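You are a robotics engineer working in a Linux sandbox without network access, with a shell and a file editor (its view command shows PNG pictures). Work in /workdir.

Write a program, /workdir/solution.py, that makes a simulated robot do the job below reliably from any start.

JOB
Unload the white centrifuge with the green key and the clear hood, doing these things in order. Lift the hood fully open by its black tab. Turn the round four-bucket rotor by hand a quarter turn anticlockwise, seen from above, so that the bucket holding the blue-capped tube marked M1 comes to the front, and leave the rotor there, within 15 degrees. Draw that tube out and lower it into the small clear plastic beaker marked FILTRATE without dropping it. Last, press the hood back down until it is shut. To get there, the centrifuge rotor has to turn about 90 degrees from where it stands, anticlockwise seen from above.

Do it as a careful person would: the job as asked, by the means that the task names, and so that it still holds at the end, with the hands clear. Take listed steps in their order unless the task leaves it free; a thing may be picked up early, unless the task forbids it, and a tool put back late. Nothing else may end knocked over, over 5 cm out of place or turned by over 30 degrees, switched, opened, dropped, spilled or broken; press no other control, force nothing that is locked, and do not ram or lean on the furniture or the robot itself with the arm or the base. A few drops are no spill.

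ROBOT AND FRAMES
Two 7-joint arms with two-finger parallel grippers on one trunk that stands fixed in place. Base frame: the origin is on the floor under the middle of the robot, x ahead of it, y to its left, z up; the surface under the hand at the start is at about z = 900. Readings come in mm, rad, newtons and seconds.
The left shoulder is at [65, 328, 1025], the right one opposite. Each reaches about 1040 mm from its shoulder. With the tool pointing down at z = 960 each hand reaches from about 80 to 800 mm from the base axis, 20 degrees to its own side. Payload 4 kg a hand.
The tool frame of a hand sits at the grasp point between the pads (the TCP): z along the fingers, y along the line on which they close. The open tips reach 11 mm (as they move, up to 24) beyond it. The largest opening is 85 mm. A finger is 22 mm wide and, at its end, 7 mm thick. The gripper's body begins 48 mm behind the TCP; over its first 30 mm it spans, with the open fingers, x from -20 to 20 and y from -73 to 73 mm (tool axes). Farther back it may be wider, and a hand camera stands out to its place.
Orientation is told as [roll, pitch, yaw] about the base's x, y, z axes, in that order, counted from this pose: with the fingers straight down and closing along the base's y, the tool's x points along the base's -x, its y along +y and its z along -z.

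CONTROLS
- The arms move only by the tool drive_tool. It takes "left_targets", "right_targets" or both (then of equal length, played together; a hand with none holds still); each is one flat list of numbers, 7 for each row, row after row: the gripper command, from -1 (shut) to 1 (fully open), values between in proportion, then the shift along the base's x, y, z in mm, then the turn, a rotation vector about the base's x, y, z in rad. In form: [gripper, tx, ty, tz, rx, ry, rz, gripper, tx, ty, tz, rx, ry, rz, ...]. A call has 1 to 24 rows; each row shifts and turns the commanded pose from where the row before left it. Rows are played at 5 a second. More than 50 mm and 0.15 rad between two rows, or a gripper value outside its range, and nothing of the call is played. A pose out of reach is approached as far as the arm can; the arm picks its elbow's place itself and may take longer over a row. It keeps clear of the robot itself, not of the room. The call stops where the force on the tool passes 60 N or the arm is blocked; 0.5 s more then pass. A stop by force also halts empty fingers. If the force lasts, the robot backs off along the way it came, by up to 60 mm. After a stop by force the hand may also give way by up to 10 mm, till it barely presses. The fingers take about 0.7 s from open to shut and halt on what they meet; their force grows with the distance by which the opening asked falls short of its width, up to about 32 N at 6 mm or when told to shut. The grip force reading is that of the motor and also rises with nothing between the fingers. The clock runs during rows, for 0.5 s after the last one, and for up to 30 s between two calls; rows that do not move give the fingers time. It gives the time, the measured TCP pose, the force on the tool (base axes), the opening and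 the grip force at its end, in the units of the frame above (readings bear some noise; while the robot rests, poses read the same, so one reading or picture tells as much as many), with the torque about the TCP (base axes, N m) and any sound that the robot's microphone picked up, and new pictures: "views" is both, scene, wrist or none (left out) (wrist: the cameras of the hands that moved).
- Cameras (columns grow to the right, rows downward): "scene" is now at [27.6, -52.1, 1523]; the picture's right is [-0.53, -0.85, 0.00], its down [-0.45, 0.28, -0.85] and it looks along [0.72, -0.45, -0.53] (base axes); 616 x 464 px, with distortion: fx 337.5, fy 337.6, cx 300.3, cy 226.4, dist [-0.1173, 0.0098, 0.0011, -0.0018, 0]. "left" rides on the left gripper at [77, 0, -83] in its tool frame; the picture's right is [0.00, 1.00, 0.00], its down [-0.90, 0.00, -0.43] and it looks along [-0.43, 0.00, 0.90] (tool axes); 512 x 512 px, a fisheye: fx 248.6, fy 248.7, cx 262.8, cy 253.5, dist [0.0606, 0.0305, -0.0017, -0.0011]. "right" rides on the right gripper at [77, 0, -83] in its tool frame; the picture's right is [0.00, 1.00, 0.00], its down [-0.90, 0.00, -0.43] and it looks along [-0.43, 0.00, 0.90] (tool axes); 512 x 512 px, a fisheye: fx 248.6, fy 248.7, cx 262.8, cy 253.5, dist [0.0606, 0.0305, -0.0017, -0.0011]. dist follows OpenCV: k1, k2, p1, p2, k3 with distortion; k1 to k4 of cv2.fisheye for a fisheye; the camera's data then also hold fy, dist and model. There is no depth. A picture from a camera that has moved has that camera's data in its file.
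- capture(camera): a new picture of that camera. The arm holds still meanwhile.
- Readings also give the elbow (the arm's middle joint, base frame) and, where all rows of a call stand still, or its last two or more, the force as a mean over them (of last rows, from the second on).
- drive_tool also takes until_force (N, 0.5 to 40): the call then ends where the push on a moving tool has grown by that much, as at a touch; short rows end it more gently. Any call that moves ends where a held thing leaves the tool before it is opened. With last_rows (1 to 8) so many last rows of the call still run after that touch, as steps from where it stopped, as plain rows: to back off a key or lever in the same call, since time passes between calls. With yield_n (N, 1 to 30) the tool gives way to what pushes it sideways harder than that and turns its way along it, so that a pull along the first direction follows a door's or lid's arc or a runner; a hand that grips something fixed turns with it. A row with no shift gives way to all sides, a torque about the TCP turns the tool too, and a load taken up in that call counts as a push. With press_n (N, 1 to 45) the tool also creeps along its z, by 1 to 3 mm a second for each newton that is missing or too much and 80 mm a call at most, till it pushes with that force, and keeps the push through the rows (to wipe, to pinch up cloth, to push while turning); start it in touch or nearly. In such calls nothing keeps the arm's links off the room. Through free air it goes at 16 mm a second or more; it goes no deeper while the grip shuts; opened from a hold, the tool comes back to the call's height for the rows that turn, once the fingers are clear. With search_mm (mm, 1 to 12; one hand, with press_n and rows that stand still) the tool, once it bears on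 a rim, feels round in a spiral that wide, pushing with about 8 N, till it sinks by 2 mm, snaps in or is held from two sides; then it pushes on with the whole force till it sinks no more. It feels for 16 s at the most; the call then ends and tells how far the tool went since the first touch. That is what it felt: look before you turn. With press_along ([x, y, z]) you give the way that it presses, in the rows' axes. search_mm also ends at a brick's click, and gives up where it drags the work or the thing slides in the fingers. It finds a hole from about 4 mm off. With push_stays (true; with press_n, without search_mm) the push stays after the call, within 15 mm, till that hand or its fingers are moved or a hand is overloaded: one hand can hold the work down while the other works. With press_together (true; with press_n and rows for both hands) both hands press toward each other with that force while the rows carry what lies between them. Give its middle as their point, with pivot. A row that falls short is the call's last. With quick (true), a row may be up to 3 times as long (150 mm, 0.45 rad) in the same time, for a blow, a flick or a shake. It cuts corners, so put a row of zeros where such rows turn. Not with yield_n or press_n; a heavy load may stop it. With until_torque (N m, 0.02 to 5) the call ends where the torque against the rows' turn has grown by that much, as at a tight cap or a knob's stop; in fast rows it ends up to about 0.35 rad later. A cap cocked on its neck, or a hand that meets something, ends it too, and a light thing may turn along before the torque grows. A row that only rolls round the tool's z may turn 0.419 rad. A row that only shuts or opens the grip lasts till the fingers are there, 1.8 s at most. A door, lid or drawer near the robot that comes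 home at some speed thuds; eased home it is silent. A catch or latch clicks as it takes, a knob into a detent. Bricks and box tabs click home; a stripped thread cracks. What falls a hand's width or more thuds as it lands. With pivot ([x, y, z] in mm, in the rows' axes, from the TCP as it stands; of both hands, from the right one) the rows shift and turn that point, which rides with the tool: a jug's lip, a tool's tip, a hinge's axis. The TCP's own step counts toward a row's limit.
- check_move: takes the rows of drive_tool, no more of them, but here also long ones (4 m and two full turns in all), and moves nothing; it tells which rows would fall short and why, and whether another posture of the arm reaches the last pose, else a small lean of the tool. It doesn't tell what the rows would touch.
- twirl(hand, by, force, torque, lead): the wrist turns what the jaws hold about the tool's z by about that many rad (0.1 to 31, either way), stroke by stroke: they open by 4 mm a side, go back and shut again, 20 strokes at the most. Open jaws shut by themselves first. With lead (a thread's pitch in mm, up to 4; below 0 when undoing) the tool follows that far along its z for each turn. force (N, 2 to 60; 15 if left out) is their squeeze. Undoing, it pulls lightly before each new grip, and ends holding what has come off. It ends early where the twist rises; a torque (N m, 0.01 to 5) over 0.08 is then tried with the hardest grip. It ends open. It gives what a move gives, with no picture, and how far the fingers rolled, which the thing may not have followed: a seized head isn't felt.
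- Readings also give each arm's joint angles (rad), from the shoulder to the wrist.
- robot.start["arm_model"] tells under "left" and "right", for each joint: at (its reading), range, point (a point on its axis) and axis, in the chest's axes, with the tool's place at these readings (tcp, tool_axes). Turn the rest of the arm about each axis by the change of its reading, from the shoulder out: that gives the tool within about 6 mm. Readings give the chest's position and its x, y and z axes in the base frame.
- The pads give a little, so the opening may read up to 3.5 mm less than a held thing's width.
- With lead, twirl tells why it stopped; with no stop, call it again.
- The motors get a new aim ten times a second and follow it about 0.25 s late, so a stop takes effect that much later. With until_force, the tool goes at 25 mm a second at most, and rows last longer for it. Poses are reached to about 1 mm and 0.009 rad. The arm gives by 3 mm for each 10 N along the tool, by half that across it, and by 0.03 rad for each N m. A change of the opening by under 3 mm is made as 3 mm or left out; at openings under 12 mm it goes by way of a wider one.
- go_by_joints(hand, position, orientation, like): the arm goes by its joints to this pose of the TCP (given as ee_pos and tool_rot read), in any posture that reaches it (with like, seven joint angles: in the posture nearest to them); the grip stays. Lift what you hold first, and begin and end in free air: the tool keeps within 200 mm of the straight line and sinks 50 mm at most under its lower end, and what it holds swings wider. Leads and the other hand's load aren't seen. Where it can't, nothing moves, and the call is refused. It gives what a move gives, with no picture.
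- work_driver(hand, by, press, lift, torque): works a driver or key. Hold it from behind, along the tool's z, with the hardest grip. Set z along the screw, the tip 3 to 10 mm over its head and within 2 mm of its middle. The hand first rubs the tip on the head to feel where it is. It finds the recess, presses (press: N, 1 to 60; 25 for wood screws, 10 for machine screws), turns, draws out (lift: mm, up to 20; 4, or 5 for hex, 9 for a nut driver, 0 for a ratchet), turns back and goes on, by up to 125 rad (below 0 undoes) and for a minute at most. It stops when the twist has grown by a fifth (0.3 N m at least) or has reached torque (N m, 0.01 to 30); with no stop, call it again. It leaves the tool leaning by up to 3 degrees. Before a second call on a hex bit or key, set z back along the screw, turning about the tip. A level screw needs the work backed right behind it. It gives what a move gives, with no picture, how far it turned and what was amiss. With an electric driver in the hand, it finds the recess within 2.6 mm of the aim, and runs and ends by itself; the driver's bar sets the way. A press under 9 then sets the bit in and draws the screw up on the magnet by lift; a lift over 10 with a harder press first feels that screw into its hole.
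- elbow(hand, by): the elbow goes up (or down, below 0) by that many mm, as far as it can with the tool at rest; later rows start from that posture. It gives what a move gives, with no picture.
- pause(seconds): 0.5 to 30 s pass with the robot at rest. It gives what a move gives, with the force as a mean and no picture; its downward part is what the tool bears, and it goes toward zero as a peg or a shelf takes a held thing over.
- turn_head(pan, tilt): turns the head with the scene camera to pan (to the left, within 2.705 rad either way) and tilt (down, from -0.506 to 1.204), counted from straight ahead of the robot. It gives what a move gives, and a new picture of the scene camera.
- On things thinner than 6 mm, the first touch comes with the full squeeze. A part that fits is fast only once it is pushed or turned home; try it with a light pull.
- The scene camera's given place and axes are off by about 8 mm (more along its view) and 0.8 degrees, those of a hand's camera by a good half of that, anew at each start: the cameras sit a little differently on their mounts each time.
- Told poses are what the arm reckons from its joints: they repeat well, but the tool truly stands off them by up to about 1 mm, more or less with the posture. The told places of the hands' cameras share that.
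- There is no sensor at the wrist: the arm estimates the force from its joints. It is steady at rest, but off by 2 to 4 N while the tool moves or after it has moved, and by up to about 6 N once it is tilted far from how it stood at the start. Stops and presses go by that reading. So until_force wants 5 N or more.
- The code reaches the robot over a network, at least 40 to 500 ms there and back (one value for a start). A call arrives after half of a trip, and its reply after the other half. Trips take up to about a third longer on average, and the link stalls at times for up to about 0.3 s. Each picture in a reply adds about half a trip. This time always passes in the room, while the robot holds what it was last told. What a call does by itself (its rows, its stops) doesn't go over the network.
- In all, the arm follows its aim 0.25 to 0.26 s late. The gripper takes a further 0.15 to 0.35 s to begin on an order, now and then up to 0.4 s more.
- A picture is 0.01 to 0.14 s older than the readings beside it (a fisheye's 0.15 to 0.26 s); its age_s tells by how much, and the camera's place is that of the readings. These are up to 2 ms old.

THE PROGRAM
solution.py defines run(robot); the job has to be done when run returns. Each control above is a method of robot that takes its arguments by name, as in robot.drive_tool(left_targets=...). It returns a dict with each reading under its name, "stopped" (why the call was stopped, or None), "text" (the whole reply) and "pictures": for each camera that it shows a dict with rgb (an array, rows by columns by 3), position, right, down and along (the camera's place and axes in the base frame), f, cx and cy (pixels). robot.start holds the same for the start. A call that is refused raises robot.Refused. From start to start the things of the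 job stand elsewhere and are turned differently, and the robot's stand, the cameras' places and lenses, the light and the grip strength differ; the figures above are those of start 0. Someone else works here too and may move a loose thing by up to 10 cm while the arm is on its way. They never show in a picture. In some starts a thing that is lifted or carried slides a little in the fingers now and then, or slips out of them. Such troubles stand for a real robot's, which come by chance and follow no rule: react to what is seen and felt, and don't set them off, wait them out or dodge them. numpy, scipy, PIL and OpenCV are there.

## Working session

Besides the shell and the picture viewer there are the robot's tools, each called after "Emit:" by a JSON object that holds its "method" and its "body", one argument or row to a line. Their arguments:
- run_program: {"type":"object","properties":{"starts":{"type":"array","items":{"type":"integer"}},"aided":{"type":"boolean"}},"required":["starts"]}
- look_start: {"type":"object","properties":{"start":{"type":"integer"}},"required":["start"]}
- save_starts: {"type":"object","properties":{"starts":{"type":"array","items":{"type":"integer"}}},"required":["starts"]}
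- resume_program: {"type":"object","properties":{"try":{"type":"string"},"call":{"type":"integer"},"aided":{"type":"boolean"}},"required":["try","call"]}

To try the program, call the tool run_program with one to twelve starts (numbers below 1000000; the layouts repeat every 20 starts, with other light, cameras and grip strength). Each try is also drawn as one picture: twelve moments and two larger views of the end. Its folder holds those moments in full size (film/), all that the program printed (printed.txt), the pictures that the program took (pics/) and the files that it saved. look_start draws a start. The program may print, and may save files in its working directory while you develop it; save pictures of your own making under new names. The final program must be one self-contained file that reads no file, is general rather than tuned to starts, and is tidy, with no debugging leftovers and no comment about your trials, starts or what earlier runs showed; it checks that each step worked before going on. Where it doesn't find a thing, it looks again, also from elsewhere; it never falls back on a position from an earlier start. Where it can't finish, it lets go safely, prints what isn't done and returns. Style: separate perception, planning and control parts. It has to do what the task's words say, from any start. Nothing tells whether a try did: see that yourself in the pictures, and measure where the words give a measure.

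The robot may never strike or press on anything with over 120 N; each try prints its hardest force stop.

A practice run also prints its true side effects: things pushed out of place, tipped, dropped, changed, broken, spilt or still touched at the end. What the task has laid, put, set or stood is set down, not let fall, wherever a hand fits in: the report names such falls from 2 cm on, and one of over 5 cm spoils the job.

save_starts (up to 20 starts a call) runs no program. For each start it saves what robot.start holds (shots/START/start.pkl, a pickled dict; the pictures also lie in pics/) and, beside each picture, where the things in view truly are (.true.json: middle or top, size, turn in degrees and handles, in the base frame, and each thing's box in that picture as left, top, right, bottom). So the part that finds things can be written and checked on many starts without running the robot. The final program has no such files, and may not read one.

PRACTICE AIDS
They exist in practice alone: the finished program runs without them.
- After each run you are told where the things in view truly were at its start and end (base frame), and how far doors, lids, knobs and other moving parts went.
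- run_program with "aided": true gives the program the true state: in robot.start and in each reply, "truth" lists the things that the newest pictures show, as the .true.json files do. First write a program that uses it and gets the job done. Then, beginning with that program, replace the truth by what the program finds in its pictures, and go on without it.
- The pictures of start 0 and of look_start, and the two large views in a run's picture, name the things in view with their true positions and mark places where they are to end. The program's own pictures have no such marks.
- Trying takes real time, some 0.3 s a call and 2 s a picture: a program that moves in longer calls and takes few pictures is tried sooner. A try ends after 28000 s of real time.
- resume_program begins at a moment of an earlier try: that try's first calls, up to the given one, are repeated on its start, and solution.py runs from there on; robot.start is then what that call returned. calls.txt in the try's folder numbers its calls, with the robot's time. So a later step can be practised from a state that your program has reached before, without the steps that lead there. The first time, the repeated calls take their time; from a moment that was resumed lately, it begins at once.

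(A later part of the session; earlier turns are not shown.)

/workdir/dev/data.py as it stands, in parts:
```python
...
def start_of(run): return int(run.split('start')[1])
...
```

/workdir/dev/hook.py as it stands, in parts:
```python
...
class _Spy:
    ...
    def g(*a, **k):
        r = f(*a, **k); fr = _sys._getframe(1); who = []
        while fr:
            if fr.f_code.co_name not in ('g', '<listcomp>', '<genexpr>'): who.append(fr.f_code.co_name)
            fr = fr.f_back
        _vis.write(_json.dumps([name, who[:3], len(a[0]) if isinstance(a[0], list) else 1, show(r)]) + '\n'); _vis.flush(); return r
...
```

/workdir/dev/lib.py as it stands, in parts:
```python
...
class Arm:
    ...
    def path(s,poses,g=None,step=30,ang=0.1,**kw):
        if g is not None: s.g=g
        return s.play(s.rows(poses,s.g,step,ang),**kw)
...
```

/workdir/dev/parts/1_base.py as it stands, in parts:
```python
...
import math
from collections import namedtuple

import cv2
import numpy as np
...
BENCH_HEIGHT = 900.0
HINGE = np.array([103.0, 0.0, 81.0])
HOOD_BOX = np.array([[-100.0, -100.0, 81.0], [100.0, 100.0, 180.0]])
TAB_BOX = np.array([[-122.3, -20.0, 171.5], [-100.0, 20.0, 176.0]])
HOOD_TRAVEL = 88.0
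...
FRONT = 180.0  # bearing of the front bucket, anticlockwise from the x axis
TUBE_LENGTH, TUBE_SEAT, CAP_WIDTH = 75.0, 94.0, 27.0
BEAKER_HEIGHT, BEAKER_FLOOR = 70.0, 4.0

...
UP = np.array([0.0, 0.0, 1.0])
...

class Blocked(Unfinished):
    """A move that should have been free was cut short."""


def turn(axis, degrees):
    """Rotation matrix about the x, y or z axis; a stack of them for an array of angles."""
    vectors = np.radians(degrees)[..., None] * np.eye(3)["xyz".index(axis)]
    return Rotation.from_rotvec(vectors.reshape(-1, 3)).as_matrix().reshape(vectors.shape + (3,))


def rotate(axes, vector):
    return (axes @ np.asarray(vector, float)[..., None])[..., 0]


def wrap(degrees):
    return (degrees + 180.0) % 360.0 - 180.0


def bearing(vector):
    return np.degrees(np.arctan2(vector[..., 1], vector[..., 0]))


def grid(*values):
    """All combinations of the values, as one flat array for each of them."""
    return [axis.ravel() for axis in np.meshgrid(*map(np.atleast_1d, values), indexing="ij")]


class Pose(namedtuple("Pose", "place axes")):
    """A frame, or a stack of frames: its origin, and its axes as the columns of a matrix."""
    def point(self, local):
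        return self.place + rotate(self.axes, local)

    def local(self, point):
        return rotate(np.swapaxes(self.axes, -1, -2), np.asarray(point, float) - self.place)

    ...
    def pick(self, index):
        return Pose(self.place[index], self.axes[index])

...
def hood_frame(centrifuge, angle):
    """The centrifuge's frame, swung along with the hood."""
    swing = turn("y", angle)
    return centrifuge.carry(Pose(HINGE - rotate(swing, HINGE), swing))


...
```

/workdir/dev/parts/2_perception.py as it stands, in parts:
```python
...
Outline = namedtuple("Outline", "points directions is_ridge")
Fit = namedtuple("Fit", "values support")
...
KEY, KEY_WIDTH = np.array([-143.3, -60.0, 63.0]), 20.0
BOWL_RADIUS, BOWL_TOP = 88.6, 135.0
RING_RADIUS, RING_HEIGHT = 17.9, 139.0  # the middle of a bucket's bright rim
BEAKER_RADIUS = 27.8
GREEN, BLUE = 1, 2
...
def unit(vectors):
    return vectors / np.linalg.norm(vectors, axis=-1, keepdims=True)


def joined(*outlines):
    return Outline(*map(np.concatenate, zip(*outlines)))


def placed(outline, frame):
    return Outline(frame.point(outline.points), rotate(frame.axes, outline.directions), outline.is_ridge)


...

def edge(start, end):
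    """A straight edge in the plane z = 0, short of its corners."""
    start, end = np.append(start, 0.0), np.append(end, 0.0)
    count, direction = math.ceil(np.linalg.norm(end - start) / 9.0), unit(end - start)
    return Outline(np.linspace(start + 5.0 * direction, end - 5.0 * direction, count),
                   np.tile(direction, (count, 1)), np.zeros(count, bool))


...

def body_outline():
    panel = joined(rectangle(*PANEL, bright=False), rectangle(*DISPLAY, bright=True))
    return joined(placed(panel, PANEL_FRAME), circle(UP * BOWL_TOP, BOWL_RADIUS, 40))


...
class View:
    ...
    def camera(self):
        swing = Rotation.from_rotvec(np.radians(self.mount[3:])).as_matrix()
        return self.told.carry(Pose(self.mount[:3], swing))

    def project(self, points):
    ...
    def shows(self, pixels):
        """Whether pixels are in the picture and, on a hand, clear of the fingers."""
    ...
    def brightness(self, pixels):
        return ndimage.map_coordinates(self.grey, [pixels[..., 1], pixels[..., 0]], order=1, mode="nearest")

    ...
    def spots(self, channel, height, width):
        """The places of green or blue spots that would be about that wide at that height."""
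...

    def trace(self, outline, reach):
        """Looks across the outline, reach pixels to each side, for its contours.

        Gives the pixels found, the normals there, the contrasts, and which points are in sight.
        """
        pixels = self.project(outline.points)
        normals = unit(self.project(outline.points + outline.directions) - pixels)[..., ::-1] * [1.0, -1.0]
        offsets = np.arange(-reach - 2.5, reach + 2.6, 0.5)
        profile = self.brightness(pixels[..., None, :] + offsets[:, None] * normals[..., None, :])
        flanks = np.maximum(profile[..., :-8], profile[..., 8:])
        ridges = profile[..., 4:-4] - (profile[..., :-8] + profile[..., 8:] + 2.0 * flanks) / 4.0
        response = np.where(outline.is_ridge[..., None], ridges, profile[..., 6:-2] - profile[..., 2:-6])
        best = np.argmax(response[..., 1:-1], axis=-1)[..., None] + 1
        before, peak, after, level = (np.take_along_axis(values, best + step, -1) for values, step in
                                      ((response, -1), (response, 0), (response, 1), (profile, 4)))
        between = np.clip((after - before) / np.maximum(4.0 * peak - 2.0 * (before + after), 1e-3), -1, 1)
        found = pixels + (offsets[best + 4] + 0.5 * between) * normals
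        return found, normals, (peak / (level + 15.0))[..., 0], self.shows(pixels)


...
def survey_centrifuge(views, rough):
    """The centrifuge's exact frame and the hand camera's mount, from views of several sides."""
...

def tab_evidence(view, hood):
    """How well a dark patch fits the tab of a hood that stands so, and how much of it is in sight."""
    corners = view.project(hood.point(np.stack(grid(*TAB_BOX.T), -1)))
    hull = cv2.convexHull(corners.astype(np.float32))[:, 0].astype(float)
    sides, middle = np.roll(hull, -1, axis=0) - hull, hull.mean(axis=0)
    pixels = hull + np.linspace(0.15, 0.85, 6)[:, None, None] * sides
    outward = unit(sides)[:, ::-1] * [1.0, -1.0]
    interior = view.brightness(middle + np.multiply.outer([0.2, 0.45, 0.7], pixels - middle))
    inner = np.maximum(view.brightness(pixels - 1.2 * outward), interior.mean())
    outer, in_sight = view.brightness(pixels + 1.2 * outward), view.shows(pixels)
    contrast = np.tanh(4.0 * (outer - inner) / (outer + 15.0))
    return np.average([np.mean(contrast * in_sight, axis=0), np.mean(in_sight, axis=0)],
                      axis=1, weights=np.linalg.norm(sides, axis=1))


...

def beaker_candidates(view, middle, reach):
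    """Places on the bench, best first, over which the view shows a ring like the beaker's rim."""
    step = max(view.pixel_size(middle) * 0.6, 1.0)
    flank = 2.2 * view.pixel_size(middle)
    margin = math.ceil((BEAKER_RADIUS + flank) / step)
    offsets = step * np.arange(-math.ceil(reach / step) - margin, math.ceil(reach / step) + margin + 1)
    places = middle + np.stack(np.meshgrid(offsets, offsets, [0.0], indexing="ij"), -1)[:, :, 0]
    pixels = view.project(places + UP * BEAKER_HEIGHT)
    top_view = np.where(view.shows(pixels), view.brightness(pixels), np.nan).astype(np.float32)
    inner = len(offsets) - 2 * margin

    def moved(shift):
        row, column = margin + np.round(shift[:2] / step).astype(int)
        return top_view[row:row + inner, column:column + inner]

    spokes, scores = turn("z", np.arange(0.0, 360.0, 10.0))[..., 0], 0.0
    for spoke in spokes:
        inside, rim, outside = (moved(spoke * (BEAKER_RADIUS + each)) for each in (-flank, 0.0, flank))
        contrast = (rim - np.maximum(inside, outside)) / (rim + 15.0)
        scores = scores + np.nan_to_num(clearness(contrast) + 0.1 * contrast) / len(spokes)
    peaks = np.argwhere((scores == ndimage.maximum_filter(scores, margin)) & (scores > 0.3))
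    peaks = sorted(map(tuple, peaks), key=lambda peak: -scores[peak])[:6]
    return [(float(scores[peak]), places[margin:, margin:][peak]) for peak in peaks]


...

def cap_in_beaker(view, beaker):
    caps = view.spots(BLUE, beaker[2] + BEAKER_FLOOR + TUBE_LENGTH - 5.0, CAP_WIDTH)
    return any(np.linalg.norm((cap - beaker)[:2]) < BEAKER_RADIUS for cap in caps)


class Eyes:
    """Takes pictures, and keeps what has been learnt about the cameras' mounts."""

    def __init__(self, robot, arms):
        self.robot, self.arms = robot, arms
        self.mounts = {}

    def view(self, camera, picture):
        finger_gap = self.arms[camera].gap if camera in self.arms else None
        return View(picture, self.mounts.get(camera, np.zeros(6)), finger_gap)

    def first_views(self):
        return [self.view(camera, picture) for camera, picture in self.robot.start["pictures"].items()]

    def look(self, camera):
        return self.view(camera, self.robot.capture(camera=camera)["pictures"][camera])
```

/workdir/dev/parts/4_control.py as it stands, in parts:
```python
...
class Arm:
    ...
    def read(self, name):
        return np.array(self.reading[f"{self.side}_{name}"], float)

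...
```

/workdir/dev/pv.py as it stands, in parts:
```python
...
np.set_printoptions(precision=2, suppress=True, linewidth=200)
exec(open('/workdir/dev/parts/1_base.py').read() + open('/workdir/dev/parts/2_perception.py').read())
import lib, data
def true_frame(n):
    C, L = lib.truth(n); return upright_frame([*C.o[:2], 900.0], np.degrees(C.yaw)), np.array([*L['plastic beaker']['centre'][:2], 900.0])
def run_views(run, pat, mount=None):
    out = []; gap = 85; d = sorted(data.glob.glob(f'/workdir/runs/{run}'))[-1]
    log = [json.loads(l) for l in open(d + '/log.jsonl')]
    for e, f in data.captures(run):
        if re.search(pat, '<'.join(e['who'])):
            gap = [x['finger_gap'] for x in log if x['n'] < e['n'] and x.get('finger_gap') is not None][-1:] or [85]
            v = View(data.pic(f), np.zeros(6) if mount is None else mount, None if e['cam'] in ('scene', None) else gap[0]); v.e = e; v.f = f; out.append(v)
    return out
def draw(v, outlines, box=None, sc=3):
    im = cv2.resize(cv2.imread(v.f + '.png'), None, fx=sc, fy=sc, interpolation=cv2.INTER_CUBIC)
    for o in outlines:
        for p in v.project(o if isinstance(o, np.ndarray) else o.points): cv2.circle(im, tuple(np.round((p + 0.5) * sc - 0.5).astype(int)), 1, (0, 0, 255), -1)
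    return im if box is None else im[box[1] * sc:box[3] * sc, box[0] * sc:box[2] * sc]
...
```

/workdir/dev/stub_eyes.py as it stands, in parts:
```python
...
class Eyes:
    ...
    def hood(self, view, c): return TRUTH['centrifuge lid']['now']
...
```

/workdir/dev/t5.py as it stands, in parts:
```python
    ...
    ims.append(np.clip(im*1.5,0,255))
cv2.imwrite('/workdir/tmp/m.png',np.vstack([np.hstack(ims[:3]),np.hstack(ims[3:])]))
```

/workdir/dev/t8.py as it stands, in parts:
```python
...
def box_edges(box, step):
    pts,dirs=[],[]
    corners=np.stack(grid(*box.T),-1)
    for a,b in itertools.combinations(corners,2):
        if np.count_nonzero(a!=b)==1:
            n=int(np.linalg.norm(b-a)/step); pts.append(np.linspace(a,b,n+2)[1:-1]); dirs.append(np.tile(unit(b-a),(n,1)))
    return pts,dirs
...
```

```bash
cd /workdir/dev; cat > t9.py <<'E'
from t8 import *
import glob,os
from multiprocessing import Pool
def curves(v,C,g0=0.1,h=1.0):
    H=hood_frame(C,A).pick(np.s_[:,None]); out=[]
    for box,step in ((HOOD_BOX,4.0),(TAB_BOX,2.0)):
        p,d=map(np.concatenate,box_edges(box,step))
        px=v.project(H.point(p)); t=unit(v.project(H.point(p+d))-px); n=t[...,::-1]*[1,-1]
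        def resp(u):
            a,b=v.brightness(px+h*u),v.brightness(px-h*u); return np.tanh(np.abs(a-b)/((a+b)/2+15)/g0)
        s=v.shows(px); out.append([((resp(n)-resp(t))*s).sum(1),s.sum(1)])
    out.append(np.transpose([tab_evidence(v,hood_frame(C,a)) for a in A]))
    return np.array(out)
def one(run):
    n=data.start_of(run); C0,_=true_frame(n%20); out=[]
    V=run_views(run,'look_from<find_centrifuge'); C=survey_centrifuge(V,C0); m=V[0].mount
    out.append((run,'shut3',0.0,[curves(v,C) for v in V]))
    if run.startswith('017'):
        V=[v for v in run_views(run,'look_from',m) if 'find_centrifuge' not in v.e['who']]
        for k in range(0,len(V)-3,5): out.append((run,'mid',V[k].e['lid'],[curves(v,C) for v in V[k:k+4]]))
    else:
        V=run_views(run,'measure_hood',m)
        for v in V[:-3]:
            if v.e['who'][1]=='measure_hood' and v.camera.place[2]>1340: out.append((run,'open',None,[curves(v,C)]))
        out.append((run,'end3',0.0,[curves(v,C) for v in V[-3:]]))
    return out
if __name__=='__main__':
    runs=[os.path.basename(d) for d in sorted(glob.glob('/workdir/runs/01[467]*'))]
    with Pool(4) as p: D=sum(p.map(one,runs),[])
    pickle.dump(D,open('/workdir/tmp/hood.pkl','wb'))
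E
nproc; time python3 t9.py; cat > t10.py <<'E'
import pickle,numpy as np,collections
A=np.arange(-2.0,90,0.4)
D=pickle.load(open('/workdir/tmp/hood.pkl','rb'))
def best(s): b=np.argmax(s); return A[b],s[b],s[b]/s[np.abs(A-A[b])>4].max()
M={'box':lambda E:E[0,0]/E[0,1],'box+tabedges':lambda E:(E[0,0]+E[1,0])/(E[0,1]+E[1,1]),'tab':lambda E:E[2,0]/np.maximum(E[2,1],1),
 'box+.2tab':lambda E:E[0,0]/E[0,1]+0.2*E[2,0]/np.maximum(E[2,1],1)}
for name,f in M.items():
    R=collections.defaultdict(list)
    for run,kind,true,cs in D:
        E=np.sum(cs,0)
        if true is None: true=best(M['tab'](E))[0]
        a,s,r=best(f(E)); R[kind].append((a-true,s,r))
        if kind=='mid': a,s,r=best(f(cs[0])); R['mid1'].append((a-true,s,r))
    for k,v in R.items():
        v=np.array(v); bad=abs(v[:,0])>2; g=v[~bad]
        print('%-13s %-6s n %d err %.2f..%.2f mean %.2f score min %.2f med %.2f ratio min %.2f'%(name,k,len(v),g[:,0].min(),g[:,0].max(),g[:,0].mean(),g[:,1].min(),np.median(g[:,1]),g[:,2].min()),'bad',np.round(v[bad],2).tolist()[:5])
E
python3 t10.py
```

```text
2
box           shut3  n 21 err -0.80..0.40 mean -0.40 score min 0.39 med 0.44 ratio min 1.39 bad []
box           open   n 57 err -1.60..1.20 mean 0.11 score min 0.32 med 0.40 ratio min 1.42 bad [[2.8, 0.37, 1.62], [-12.4, 0.52, 1.99]]
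box           end3   n 18 err -0.80..0.40 mean -0.51 score min 0.38 med 0.42 ratio min 1.27 bad []
box           mid    n 20 err 0.10..0.70 mean 0.31 score min 0.30 med 0.40 ratio min 1.35 bad []
box           mid1   n 20 err -1.40..0.60 mean -0.45 score min 0.31 med 0.49 ratio min 1.06 bad [[-2.1, 0.41, 2.07]]
box+tabedges  shut3  n 21 err -0.40..0.40 mean -0.13 score min 0.39 med 0.44 ratio min 1.27 bad []
box+tabedges  open   n 57 err -1.60..1.20 mean 0.06 score min 0.36 med 0.42 ratio min 1.60 bad [[-12.8, 0.45, 1.9]]
box+tabedges  end3   n 18 err -0.40..0.40 mean 0.02 score min 0.40 med 0.42 ratio min 1.33 bad []
box+tabedges  mid    n 20 err -0.30..0.70 mean 0.13 score min 0.32 med 0.39 ratio min 1.51 bad []
box+tabedges  mid1   n 20 err -1.70..0.50 mean -0.31 score min 0.37 med 0.46 ratio min 1.46 bad []
tab           shut3  n 21 err -0.00..-0.00 mean -0.00 score min 0.78 med 0.83 ratio min 1.62 bad []
tab           open   n 57 err 0.00..0.00 mean 0.00 score min 0.43 med 0.96 ratio min 1.09 bad []
tab           end3   n 18 err -0.40..-0.00 mean -0.02 score min 0.74 med 0.80 ratio min 1.70 bad []
tab           mid    n 20 err -1.10..-0.10 mean -0.40 score min 0.33 med 0.44 ratio min 1.06 bad [[54.0, 0.27, 1.01], [20.9, 0.31, 1.15], [13.2, 0.35, 1.35], [29.8, 0.26, 1.02], [39.1, 0.46, 1.01]]
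tab           mid1   n 20 err -1.10..1.80 mean -0.32 score min 0.30 med 0.62 ratio min 1.05 bad [[38.7, 0.46, 1.64], [32.9, 0.45, 1.3], [26.4, 0.4, 1.02], [13.2, 0.41, 1.02], [27.3, 0.43, 1.0]]
box+.2tab     shut3  n 21 err -0.40..-0.00 mean -0.02 score min 0.53 med 0.59 ratio min 1.50 bad []
box+.2tab     open   n 57 err -1.60..0.80 mean 0.09 score min 0.49 med 0.59 ratio min 1.82 bad [[-12.8, 0.57, 2.29]]
box+.2tab     end3   n 18 err -0.40..-0.00 mean -0.09 score min 0.51 med 0.57 ratio min 1.52 bad []
box+.2tab     mid    n 20 err -0.80..0.50 mean -0.01 score min 0.34 med 0.41 ratio min 1.46 bad [[2.3, 0.41, 1.63]]
box+.2tab     mid1   n 20 err -1.30..0.70 mean -0.43 score min 0.35 med 0.55 ratio min 1.28 bad [[2.3, 0.42, 1.24]]
real	0m22.592s
user	0m40.981s
sys	0m0.795s
```

```bash
cd /workdir/dev; sed -i "s/out.append((run,'open',None,/out.append((run,'openT' if v.e.get('lid') else 'open',v.e.get('lid'),/; s/01\[467\]\*'))\]/01[23467]*')) if '013_start32' not in d]/" t9.py; python3 - <<'E'
s=open('t9.py').read()
s=s.replace("out.append((run,'end3',0.0,[curves(v,C) for v in V[-3:]]))","if not run.startswith('012'): out.append((run,'end3',0.0,[curves(v,C) for v in V[-3:]]))")
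s=s.replace("for v in V[:-3]:","for v in V:").replace("V=run_views(run,'look_from<find_centrifuge')","V=run_views(run,'look_from<find_centrifuge')[:3]")
open('t9.py','w').write(s)
s=open('t10.py').read()
s=s.replace("for name,f in M.items():","M={'tab':M['tab'],**{f'w{w}':(lambda E,w=w:(E[0,0]+w*E[1,0])/(E[0,1]+w*E[1,1])) for w in (1,2,3)}}\nfor name,f in M.items():")
open('t10.py','w').write(s)
E
python3 t9.py && python3 t10.py
```

```text
tab           shut3  n 31 err -0.00..-0.00 mean -0.00 score min 0.78 med 0.83 ratio min 1.44 bad []
tab           openT  n 31 err -0.60..0.90 mean 0.13 score min 0.87 med 0.96 ratio min 1.42 bad []
tab           end3   n 20 err -0.40..-0.00 mean -0.02 score min 0.74 med 0.80 ratio min 1.70 bad []
tab           open   n 57 err 0.00..0.00 mean 0.00 score min 0.43 med 0.96 ratio min 1.09 bad []
tab           mid    n 20 err -1.10..-0.10 mean -0.40 score min 0.33 med 0.44 ratio min 1.06 bad [[54.0, 0.27, 1.01], [20.9, 0.31, 1.15], [13.2, 0.35, 1.35], [29.8, 0.26, 1.02], [39.1, 0.46, 1.01]]
tab           mid1   n 20 err -1.10..1.80 mean -0.32 score min 0.30 med 0.62 ratio min 1.05 bad [[38.7, 0.46, 1.64], [32.9, 0.45, 1.3], [26.4, 0.4, 1.02], [13.2, 0.41, 1.02], [27.3, 0.43, 1.0]]
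w1            shut3  n 31 err -0.40..0.40 mean -0.17 score min 0.37 med 0.45 ratio min 1.27 bad []
w1            openT  n 31 err -0.30..1.20 mean 0.12 score min 0.30 med 0.44 ratio min 1.13 bad []
w1            end3   n 20 err -0.40..0.40 mean 0.04 score min 0.35 med 0.42 ratio min 1.33 bad []
w1            open   n 57 err -1.60..1.20 mean 0.06 score min 0.36 med 0.42 ratio min 1.60 bad [[-12.8, 0.45, 1.9]]
w1            mid    n 20 err -0.30..0.70 mean 0.13 score min 0.32 med 0.39 ratio min 1.51 bad []
w1            mid1   n 20 err -1.70..0.50 mean -0.31 score min 0.37 med 0.46 ratio min 1.46 bad []
w2            shut3  n 31 err -0.40..0.40 mean -0.10 score min 0.37 med 0.46 ratio min 1.22 bad []
w2            openT  n 31 err -0.90..1.20 mean 0.03 score min 0.32 med 0.46 ratio min 1.04 bad []
w2            end3   n 20 err -0.40..0.40 mean 0.10 score min 0.36 med 0.44 ratio min 1.25 bad []
w2            open   n 57 err -1.60..1.20 mean 0.01 score min 0.38 med 0.44 ratio min 1.62 bad [[-12.8, 0.41, 1.52]]
w2            mid    n 20 err -0.30..0.70 mean 0.05 score min 0.35 med 0.39 ratio min 1.37 bad []
w2            mid1   n 20 err -1.70..0.50 mean -0.34 score min 0.42 med 0.47 ratio min 1.42 bad [[2.3, 0.4, 1.54]]
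w3            shut3  n 31 err -0.40..0.40 mean -0.06 score min 0.38 med 0.46 ratio min 1.20 bad []
w3            openT  n 31 err -0.90..1.20 mean -0.00 score min 0.33 med 0.48 ratio min 1.00 bad []
w3            end3   n 20 err -0.40..0.40 mean 0.12 score min 0.37 med 0.44 ratio min 1.16 bad []
w3            open   n 57 err -1.60..1.20 mean -0.11 score min 0.39 med 0.45 ratio min 1.44 bad [[-12.8, 0.39, 1.26]]
w3            mid    n 20 err -0.30..0.70 mean 0.05 score min 0.34 med 0.40 ratio min 1.22 bad []
w3            mid1   n 20 err -1.70..0.50 mean -0.35 score min 0.41 med 0.46 ratio min 1.20 bad [[3.0, 0.49, 1.8], [2.3, 0.43, 1.56]]
```

```bash
cd /workdir/dev; cat > t11.py <<'E'
import pickle,numpy as np,collections
A=np.arange(-2.0,90,0.4)
D=pickle.load(open('/workdir/tmp/hood.pkl','rb'))
R=[]
for run,kind,true,cs in D:
  for sub in ([cs,cs[:1]] if kind=='mid' else [cs]):
    E=np.sum(sub,0); s=(E[0,0]+E[1,0])/(E[0,1]+E[1,1]); b=np.argmax(s); o=np.where(np.abs(A-A[b])>4,s,-1); k=np.argmax(o)
    R.append((round(s[b]-s[k],2),run,kind,len(sub),true,round(A[b],1),round(s[b],2),round(A[k],1),round(s[k],2)))
for r in sorted(R)[:14]: print(*r)
print(np.percentile([r[0] for r in R if r[3]==1],[5,25,50,75]))
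E
python3 t11.py
```

```text
0.06 012_start13 openT 1 77.3 77.2 0.49 48.4 0.43
0.1 016_start60 shut3 3 0.0 -0.0 0.4 28.4 0.3
0.1 016_start75 end3 3 0.0 -0.4 0.41 29.2 0.31
0.1 017_start33 shut3 3 0.0 -0.0 0.46 28.4 0.36
0.11 013_start26 end3 3 0.0 -0.0 0.43 29.6 0.32
0.11 013_start39 end3 3 0.0 0.4 0.35 27.6 0.24
0.11 013_start39 shut3 3 0.0 -0.4 0.37 29.6 0.26
0.11 014_start54 end3 3 0.0 0.4 0.42 28.0 0.31
0.11 016_start63 end3 3 0.0 -0.4 0.46 28.8 0.35
0.11 016_start69 end3 3 0.0 -0.0 0.42 28.4 0.31
0.11 016_start71 end3 3 0.0 0.4 0.4 28.0 0.29
0.12 016_start62 end3 3 0.0 0.4 0.44 29.2 0.32
0.12 016_start64 end3 3 0.0 -0.4 0.42 29.2 0.3
0.12 017_start3 mid 4 35.7 35.6 0.32 31.2 0.21
[0.1535 0.19   0.2    0.22  ]
```

```bash
cd /workdir/dev; cat > acc.py <<'E'
import sys,json,glob,numpy as np
from pv import true_frame, wrap
for pre in sys.argv[1:]:
  for d in sorted(glob.glob(f'/workdir/runs/{pre}*')):
    n=int(d.split('start')[-1]); C,B=true_frame(n%20)
    V=[json.loads(l) for l in open(d+'/vision.txt')]
    s=[r[0] for name,who,nv,r in V if who[0]=='survey_centrifuge' and name=='centrifuge_fit'][-1]
    t=[r[0] for name,who,nv,r in V if who[0]=='track_centrifuge'][-1]
    b=[r[0] for name,who,nv,r in V if name=='beaker_fit' and r[1]>0.7]
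    print(n,'survey',np.round(C.local(s[:3]),1),round(wrap(s[3]-C.heading),2),'last',np.round(C.local(t[:3])[:2],1),'beaker',[np.round(C.axes[:2,:2].T@(np.array(x)-B[:2]),1).tolist() for x in b[1:]])
E
python3 acc.py 016
```

```text
60 survey [0.7 1.1 0.9] -0.5 last [0.7 0.8] beaker [[0.4, 2.3], [0.5, 1.8], [0.8, 2.5], [1.8, 4.7]]
62 survey [-1.  -0.3 -0.6] 0.0 last [-1.3  0.3] beaker [[-2.2, 0.8], [-1.3, 0.9], [-1.6, 0.4], [-2.4, 0.4]]
63 survey [ 0.8 -1.3 -2.1] 0.0 last [ 1.  -1.3] beaker [[-0.4, -1.9], [0.0, -1.7], [-0.1, -2.4], [-1.3, -1.1]]
64 survey [ 0.2 -1.3  1.7] 0.3 last [-1.1 -1.2] beaker [[0.5, -1.6], [0.0, -2.0], [0.2, -2.3], [0.4, -3.0]]
65 survey [-1.5  0.4  0.7] -0.2 last [-1.3  0.6] beaker [[-1.3, 1.3], [-0.8, 1.2], [-1.1, 1.5], [-1.4, 3.8]]
68 survey [-0.1 -0.1 -0.5] 0.0 last [-0.4 -0.5] beaker [[-0.5, -0.1], [-0.5, -0.5], [-0.6, -0.9], [-0.4, -0.7], [-1.2, -1.1]]
69 survey [-1.3 -1.9  0.5] 0.0 last [-1.3 -2.1] beaker [[-1.9, -1.8], [-1.5, -1.6], [-2.0, -1.6], [-1.8, -1.8]]
70 survey [ 0.1 -1.5  0.6] -0.1 last [-0.1 -2. ] beaker [[-0.6, -0.9], [-0.6, -0.8], [-0.8, -0.6], [-0.9, -1.1]]
71 survey [-0.1 -2.3 -0.4] 0.1 last [ 0.2 -2.6] beaker [[-0.7, -2.0], [-0.5, -1.8], [-0.6, -2.1], [-0.6, -5.4]]
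73 survey [-1.3  0.9  1.8] 0.5 last [-1.4  1.3] beaker [[-0.9, 0.2], [-1.1, 0.3], [-2.0, -0.8], [-2.0, -0.6]]
75 survey [ 0.3 -1.1 -0.9] -0.2 last [ 0.1 -1.3] beaker [[0.1, -0.2], [0.5, -0.4], [0.4, 0.4], [0.6, -0.4]]
76 survey [ 1.  -0.4  1. ] -0.1 last [ 0.9 -0.5] beaker [[1.3, 0.4], [1.5, 0.1], [1.4, 0.4], [1.5, -0.1]]
```

```bash
cd /workdir/dev; cat > push.py <<'E'
import sys,json,glob,numpy as np
from pv import true_frame
for pre in sys.argv[1:]:
  for d in sorted(glob.glob(f'/workdir/runs/{pre}*')):
    n=int(d.split('start')[-1]); C,B=true_frame(n%20)
    L=[json.loads(l) for l in open(d+'/log.jsonl')]; L=[e for e in L if e['who'][0]=='push_to_stop']
    if not L: continue
    f0=np.array(L[0]['wrist_force']); R=[round((f0-e['wrist_force'])@C.axes[:,0]) for e in L[1:-2]]
    print(n,'last cmd',81+1.25*(len(R)-2),R)
E
python3 push.py 014 016
```

```text
41 last cmd 92.25 [10, 13, 17, 21, 24, 28, 32, 35, 39, 46, -1]
46 last cmd 93.5 [11, 14, 18, 22, 25, 30, 32, 37, 43, -2, -1, -1]
47 last cmd 92.25 [10, 15, 19, 22, 26, 30, 35, 45, -3, 0, -1]
52 last cmd 89.75 [12, 16, 21, 25, 31, 30, 36, 42, -1]
54 last cmd 91.0 [10, 14, 17, 21, 26, 30, 34, 40, 43, 0]
59 last cmd 91.0 [9, 14, 17, 23, 25, 30, 35, 39, 46, 1]
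60 last cmd 91.0 [10, 14, 18, 22, 25, 29, 32, 37, 44, -2]
62 last cmd 92.25 [8, 12, 14, 18, 22, 25, 29, 33, 37, 46, 0]
63 last cmd 92.25 [10, 13, 19, 22, 26, 31, 34, 37, 46, 0, 0]
64 last cmd 92.25 [11, 16, 20, 20, 26, 28, 33, 35, 40, 50, 0]
65 last cmd 91.0 [11, 13, 18, 22, 25, 30, 32, 35, 44, -1]
68 last cmd 89.75 [10, 14, 19, 24, 28, 32, 37, 48, -1]
69 last cmd 92.25 [10, 12, 16, 19, 22, 26, 30, 35, 40, 51, -1]
70 last cmd 91.0 [11, 15, 19, 22, 26, 30, 33, 37, 45, -2]
71 last cmd 91.0 [10, 13, 18, 21, 25, 28, 31, 36, 43, -3]
73 last cmd 91.0 [10, 14, 17, 20, 25, 30, 32, 36, 42, -1]
75 last cmd 91.0 [10, 14, 18, 22, 27, 31, 34, 39, 47, -1]
76 last cmd 91.0 [10, 14, 17, 21, 25, 28, 33, 37, 45, -1]
```

```bash
cd /workdir/dev; cat > edit.py <<'E'
def sub(p, pairs):
    s=open(p).read()
    for a,b in pairs:
        assert s.count(a)==1,(p,a,s.count(a))
        s=s.replace(a,b)
    open(p,'w').write(s)
def between(p, a, b, new):
    s=open(p).read(); i=s.index(a); j=s.index(b,i); open(p,'w').write(s[:i]+new+s[j:])
E
python3 - <<'E'
from edit import *
sub('parts/1_base.py',[
('''class Blocked(Unfinished):
    """A move that should have been free was cut short."""''','''class Setback(Unfinished):
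    """Something went wrong that a new look and another try may mend."""'''),
('from collections import namedtuple\n','from collections import namedtuple\nfrom itertools import combinations, product\n'),
('HINGE = np','BODY_BOX = np.array([[-182.0, -120.0, 0.0], [120.0, 120.0, 82.0]])\nBOWL_RADIUS, BOWL_TOP = 88.6, 135.0\nHINGE = np'),
('TUBE_LENGTH, TUBE_SEAT, CAP_WIDTH = 75.0, 94.0, 27.0\n','TUBE_LENGTH, TUBE_WIDTH, TUBE_SEAT = 75.0, 25.0, 94.0\nCAP_LENGTH, CAP_WIDTH = 13.0, 27.0\n'),
])
p='parts/2_perception.py'
sub(p,[('BOWL_RADIUS, BOWL_TOP = 88.6, 135.0\n','')])
between(p,'def edge(start','def body_outline','''def edge(start, end, step):
    count = math.ceil(np.linalg.norm(end - start) / step)
    shares = (np.arange(count)[:, None] + 0.5) / count
    return Outline(start + shares * (end - start), np.tile(unit(end - start), (count, 1)), np.zeros(count, bool))


def rectangle(low, high, bright):
    corners = np.array([(*low, 0.0), (high[0], low[1], 0.0), (*high, 0.0), (low[0], high[1], 0.0)])
    corners = corners if bright else corners[::-1]
    return joined(*(edge(start, end, 9.0) for start, end in zip(corners, np.roll(corners, -1, axis=0))))


def box_outline(box, step):
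    corners = np.unique(np.stack(grid(*box.T), -1), axis=0)
    return joined(*(edge(start, end, step) for start, end in combinations(corners, 2)
                    if np.count_nonzero(start != end) == 1))


''')
sub(p,[('''    def trace(self, outline, reach):''','''    def across(self, outline):
        """The outline's pixels, and its normals in the picture."""
        pixels = self.project(outline.points)
        return pixels, square_to(unit(self.project(outline.points + outline.directions) - pixels))

    def edge_strength(self, outline):
        """How much more the brightness changes across the outline than along it; what is in sight."""
        pixels, normals = self.across(outline)
        changes = []
        for step in (normals, square_to(normals)):
            ahead, behind = self.brightness(pixels + step), self.brightness(pixels - step)
            changes.append(np.tanh(20.0 * np.abs(ahead - behind) / (ahead + behind + 30.0)))
        return changes[0] - changes[1], self.shows(pixels)

    def trace(self, outline, reach):'''),
('''        pixels = self.project(outline.points)
        normals = unit(self.project(outline.points + outline.directions) - pixels)[..., ::-1] * [1.0, -1.0]
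''','''        pixels, normals = self.across(outline)
'''),
('''def joined(''','''def square_to(vectors):
    return vectors[..., ::-1] * [1.0, -1.0]


def joined('''),
])
between(p,'def tab_evidence','def beaker_candidates','''def edge_scores(views, outline, frames):
    """For each of the frames, how well the outline lies on edges of either kind."""
    outlines = placed(outline, frames.pick(np.s_[:, None]))
    strength, in_sight = np.concatenate([view.edge_strength(outlines) for view in views], axis=-1)
    return np.sum(strength * in_sight, axis=1) / np.maximum(in_sight.sum(axis=1), 0.4 * len(outline.points))


def hood_fit(views, centrifuge):
    """The hood's angle from its edges and its tab's. The support is its lead over any other angle."""
    angles = np.arange(-2.0, HOOD_TRAVEL + 2.0, 0.4)
    outline = joined(box_outline(HOOD_BOX, 4.0), box_outline(TAB_BOX, 2.0))
    scores = edge_scores(views, outline, hood_frame(centrifuge, angles))
    best = float(angles[np.argmax(scores)])
    return Fit(max(best, 0.0), scores.max() - scores[np.abs(angles - best) > 4.0].max())


''')
between(p,'def cap_in_beaker','class Eyes','''def standing_caps(view, bench):
    """The places on the bench where tubes stand, in the rack or in the beaker."""
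    height = BEAKER_FLOOR + TUBE_LENGTH - CAP_LENGTH / 2.0
    return [cap - UP * height for cap in view.spots(BLUE, bench + height, CAP_WIDTH)]


def cap_in_beaker(view, beaker):
    return any(np.linalg.norm(foot - beaker) < BEAKER_RADIUS for foot in standing_caps(view, beaker[2]))


def spot_lying_tube(views, bench):
    """The frame of a tube that lies on the bench, or None. Its z runs from its foot, its x down.

    Only a cap that lies low is seen at the same place of that level in both views.
    """
    body = box_outline(np.array([[0.0, -TUBE_WIDTH / 2.0, 0.0],
                                 [0.0, TUBE_WIDTH / 2.0, TUBE_LENGTH - CAP_LENGTH]]), 2.0)
    axes = turn("z", np.arange(0.0, 360.0, 2.0)) @ turn("y", 90.0)
    for one, other in product(*(view.spots(BLUE, bench + CAP_WIDTH / 2.0, 23.0) for view in views)):
        if np.linalg.norm(one - other) < 8.0:
            frames = Pose((one + other) / 2.0 - rotate(axes, UP * (TUBE_LENGTH - CAP_LENGTH / 2.0)), axes)
            scores = edge_scores(views, body, frames)
            if scores.max() > 0.25:
                return frames.pick(np.argmax(scores))
    return None


''')
s=open(p).read().rstrip('\n')+'\n\n\n'; open(p,'w').write(s)
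E
cat > t12.py <<'E'
from pv import *
import glob
for run in ['015_start46']:
    V0=run_views('014_start46','look_from<find_centrifuge'); C=survey_centrifuge(V0,true_frame(6)[0]); m=V0[0].mount; print(C.place,C.heading)
    V=run_views(run,'look',m)
    for v in V: print([np.round(s,1) for s in v.spots(BLUE,C.place[2]+13.5,23.0)])
    es=edge_scores
    def edge_scores(*a):
        s=es(*a); print(np.round(s[::3],2)); return s
    import pv; pv.edge_scores=edge_scores
    T=spot_lying_tube(V,C.place[2]); print(T.point(UP*37.5),bearing(T.axes[:,2]))
    cv2.imwrite('/workdir/tmp/m.png',draw(V[1],[placed(box_outline(np.array([[0,-12.5,0],[0,12.5,62.]]),3),T),placed(box_outline(np.array([[0,-13.5,62],[0,13.5,75.]]),3),T)],(240,190,340,270),8))
E
python3 t12.py
```

```text
[ 709.22 -526.93  899.74] -45.265907057773155
[array([1125.5,  -82.1,  913.2]), array([ 469.4, -377.6,  913.2]), array([ 690.1, -129.7,  913.2]), array([ 654.7, -166.3,  913.2])]
[array([ 630.1, -225.2,  913.2]), array([ 669.3, -186.2,  913.2]), array([ 708.1, -147.6,  913.2]), array([ 469.4, -379.6,  913.2])]
[-0.   -0.    0.02 -0.08 -0.   -0.05 -0.05 -0.06 -0.04 -0.03 -0.   -0.03 -0.01  0.02 -0.01 -0.03 -0.06 -0.02  0.03 -0.   -0.02 -0.03 -0.01 -0.02  0.04  0.07  0.01 -0.01 -0.01  0.01  0.06  0.07  0.07
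  0.03 -0.    0.03 -0.02 -0.   -0.04  0.03  0.06  0.05  0.11  0.27  0.26  0.23  0.06 -0.01  0.03 -0.    0.01 -0.04  0.04  0.03  0.01 -0.04  0.03 -0.    0.01 -0.03]
[ 473.72 -347.89  913.24] -98.00000000000003
```

View /workdir/tmp/m.png

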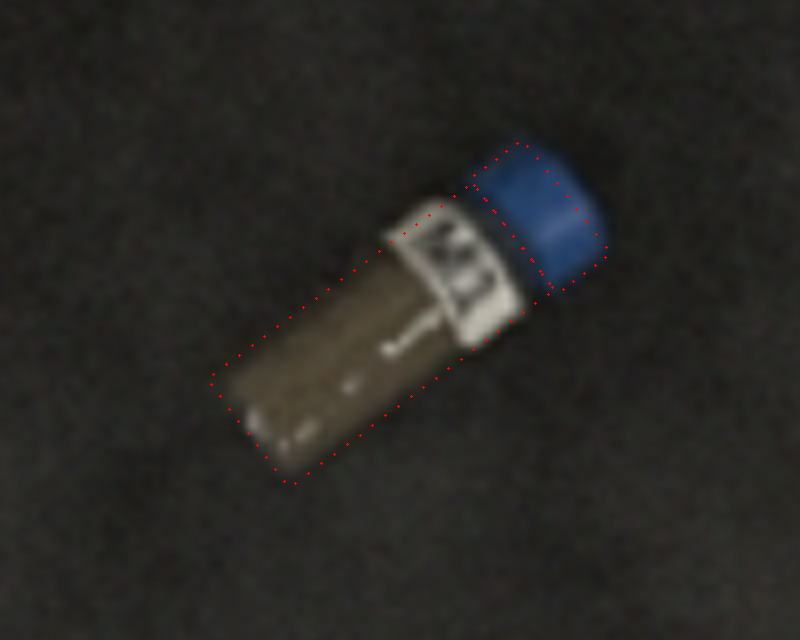

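```bash
cd /workdir/dev; wc -l parts/*; cat build.sh; cat parts/1_base.py
```

```text
  119 parts/1_base.py
  387 parts/2_perception.py
  262 parts/3_plan.py
  133 parts/4_control.py
  385 parts/5_job.py
 1286 total
#!/bin/bash
# build.sh stub|dev|final [extra files]
cd /workdir/dev; m=$1; shift
case $m in
 stub) cat parts/1_base.py stub_eyes.py parts/3_plan.py parts/4_control.py parts/5_job.py "$@" hook.py > ../solution.py;;
 dev) cat parts/[1-5]*.py "$@" hook.py > ../solution.py;;
 final) cat parts/[1-5]*.py > ../solution.py;;
esac
python3 -m py_compile ../solution.py && wc -l ../solution.py; rm -rf ../__pycache__
"""Unload the centrifuge: lift the hood, turn the rotor, move the tube to the beaker, shut the hood.

The parts are: sizes and geometry, perception, planning, control, and the job's steps.
Lengths are in mm and angles in degrees, except for joint angles and what is sent to the robot.
"""
import math
from collections import namedtuple
from itertools import combinations, product

import cv2
import numpy as np
from scipy import ndimage, optimize
from scipy.spatial.transform import Rotation

# =====================================================================================
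# Sizes and geometry
# =====================================================================================
# Sizes of the centrifuge are in its own frame: the origin is on the bench under the
# rotor's axis, x points to the back, y to the left (seen from the front) and z up.

BENCH_HEIGHT = 900.0
BODY_BOX = np.array([[-182.0, -120.0, 0.0], [120.0, 120.0, 82.0]])
BOWL_RADIUS, BOWL_TOP = 88.6, 135.0
HINGE = np.array([103.0, 0.0, 81.0])
HOOD_BOX = np.array([[-100.0, -100.0, 81.0], [100.0, 100.0, 180.0]])
TAB_BOX = np.array([[-122.3, -20.0, 171.5], [-100.0, 20.0, 176.0]])
HOOD_TRAVEL = 88.0
BUCKET_ORBIT, BUCKET_WIDTH, BUCKET_TOP = 48.0, 40.0, 140.0
FRONT = 180.0  # bearing of the front bucket, anticlockwise from the x axis
TUBE_LENGTH, TUBE_WIDTH, TUBE_SEAT = 75.0, 25.0, 94.0
CAP_LENGTH, CAP_WIDTH = 13.0, 27.0
BEAKER_HEIGHT, BEAKER_FLOOR = 70.0, 4.0

FULL_OPENING = 85.0
FINGER_HALF_WIDTH = 11.0
FINGERTIP = 23.5  # how far the half shut fingers reach beyond the TCP
CAMERA_ON_HAND = np.array([77.0, 0.0, -83.0])
FINGERS_DOWN = np.diag([-1.0, 1.0, -1.0])
UP = np.array([0.0, 0.0, 1.0])


class Unfinished(Exception):
    """A step of the job could not be done."""


class OutOfReach(Unfinished):
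    """The arm has no pose for what is wanted."""


class Setback(Unfinished):
    """Something went wrong that a new look and another try may mend."""


def turn(axis, degrees):
    """Rotation matrix about the x, y or z axis; a stack of them for an array of angles."""
    vectors = np.radians(degrees)[..., None] * np.eye(3)["xyz".index(axis)]
    return Rotation.from_rotvec(vectors.reshape(-1, 3)).as_matrix().reshape(vectors.shape + (3,))


def rotate(axes, vector):
    return (axes @ np.asarray(vector, float)[..., None])[..., 0]


def wrap(degrees):
    return (degrees + 180.0) % 360.0 - 180.0


def bearing(vector):
    return np.degrees(np.arctan2(vector[..., 1], vector[..., 0]))


def grid(*values):
    """All combinations of the values, as one flat array for each of them."""
    return [axis.ravel() for axis in np.meshgrid(*map(np.atleast_1d, values), indexing="ij")]


class Pose(namedtuple("Pose", "place axes")):
    """A frame, or a stack of frames: its origin, and its axes as the columns of a matrix."""

    def point(self, local):
        return self.place + rotate(self.axes, local)

    def local(self, point):
        return rotate(np.swapaxes(self.axes, -1, -2), np.asarray(point, float) - self.place)

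    def carry(self, pose):
        """A pose that is given in this frame, in the outer frame."""
        return Pose(self.point(pose.place), self.axes @ pose.axes)

    def shifted(self, step):
        return Pose(self.place + step, self.axes)

    def backed(self, distance, rise=0.0):
        """A hand's pose drawn back along the fingers and raised toward its camera."""
        return Pose(self.point([rise, 0.0, -distance]), self.axes)

    def pick(self, index):
        return Pose(self.place[index], self.axes[index])

    @property
    def heading(self):
        return float(bearing(self.axes[:, 0]))


def upright_frame(place, heading):
    return Pose(np.asarray(place, float), turn("z", heading))


def hood_frame(centrifuge, angle):
    """The centrifuge's frame, swung along with the hood."""
    swing = turn("y", angle)
    return centrifuge.carry(Pose(HINGE - rotate(swing, HINGE), swing))


def bucket_point(angle, height):
    """A point on the axis of the bucket at that bearing, in the centrifuge's frame."""
    return rotate(turn("z", angle), [BUCKET_ORBIT, 0.0, height])
```

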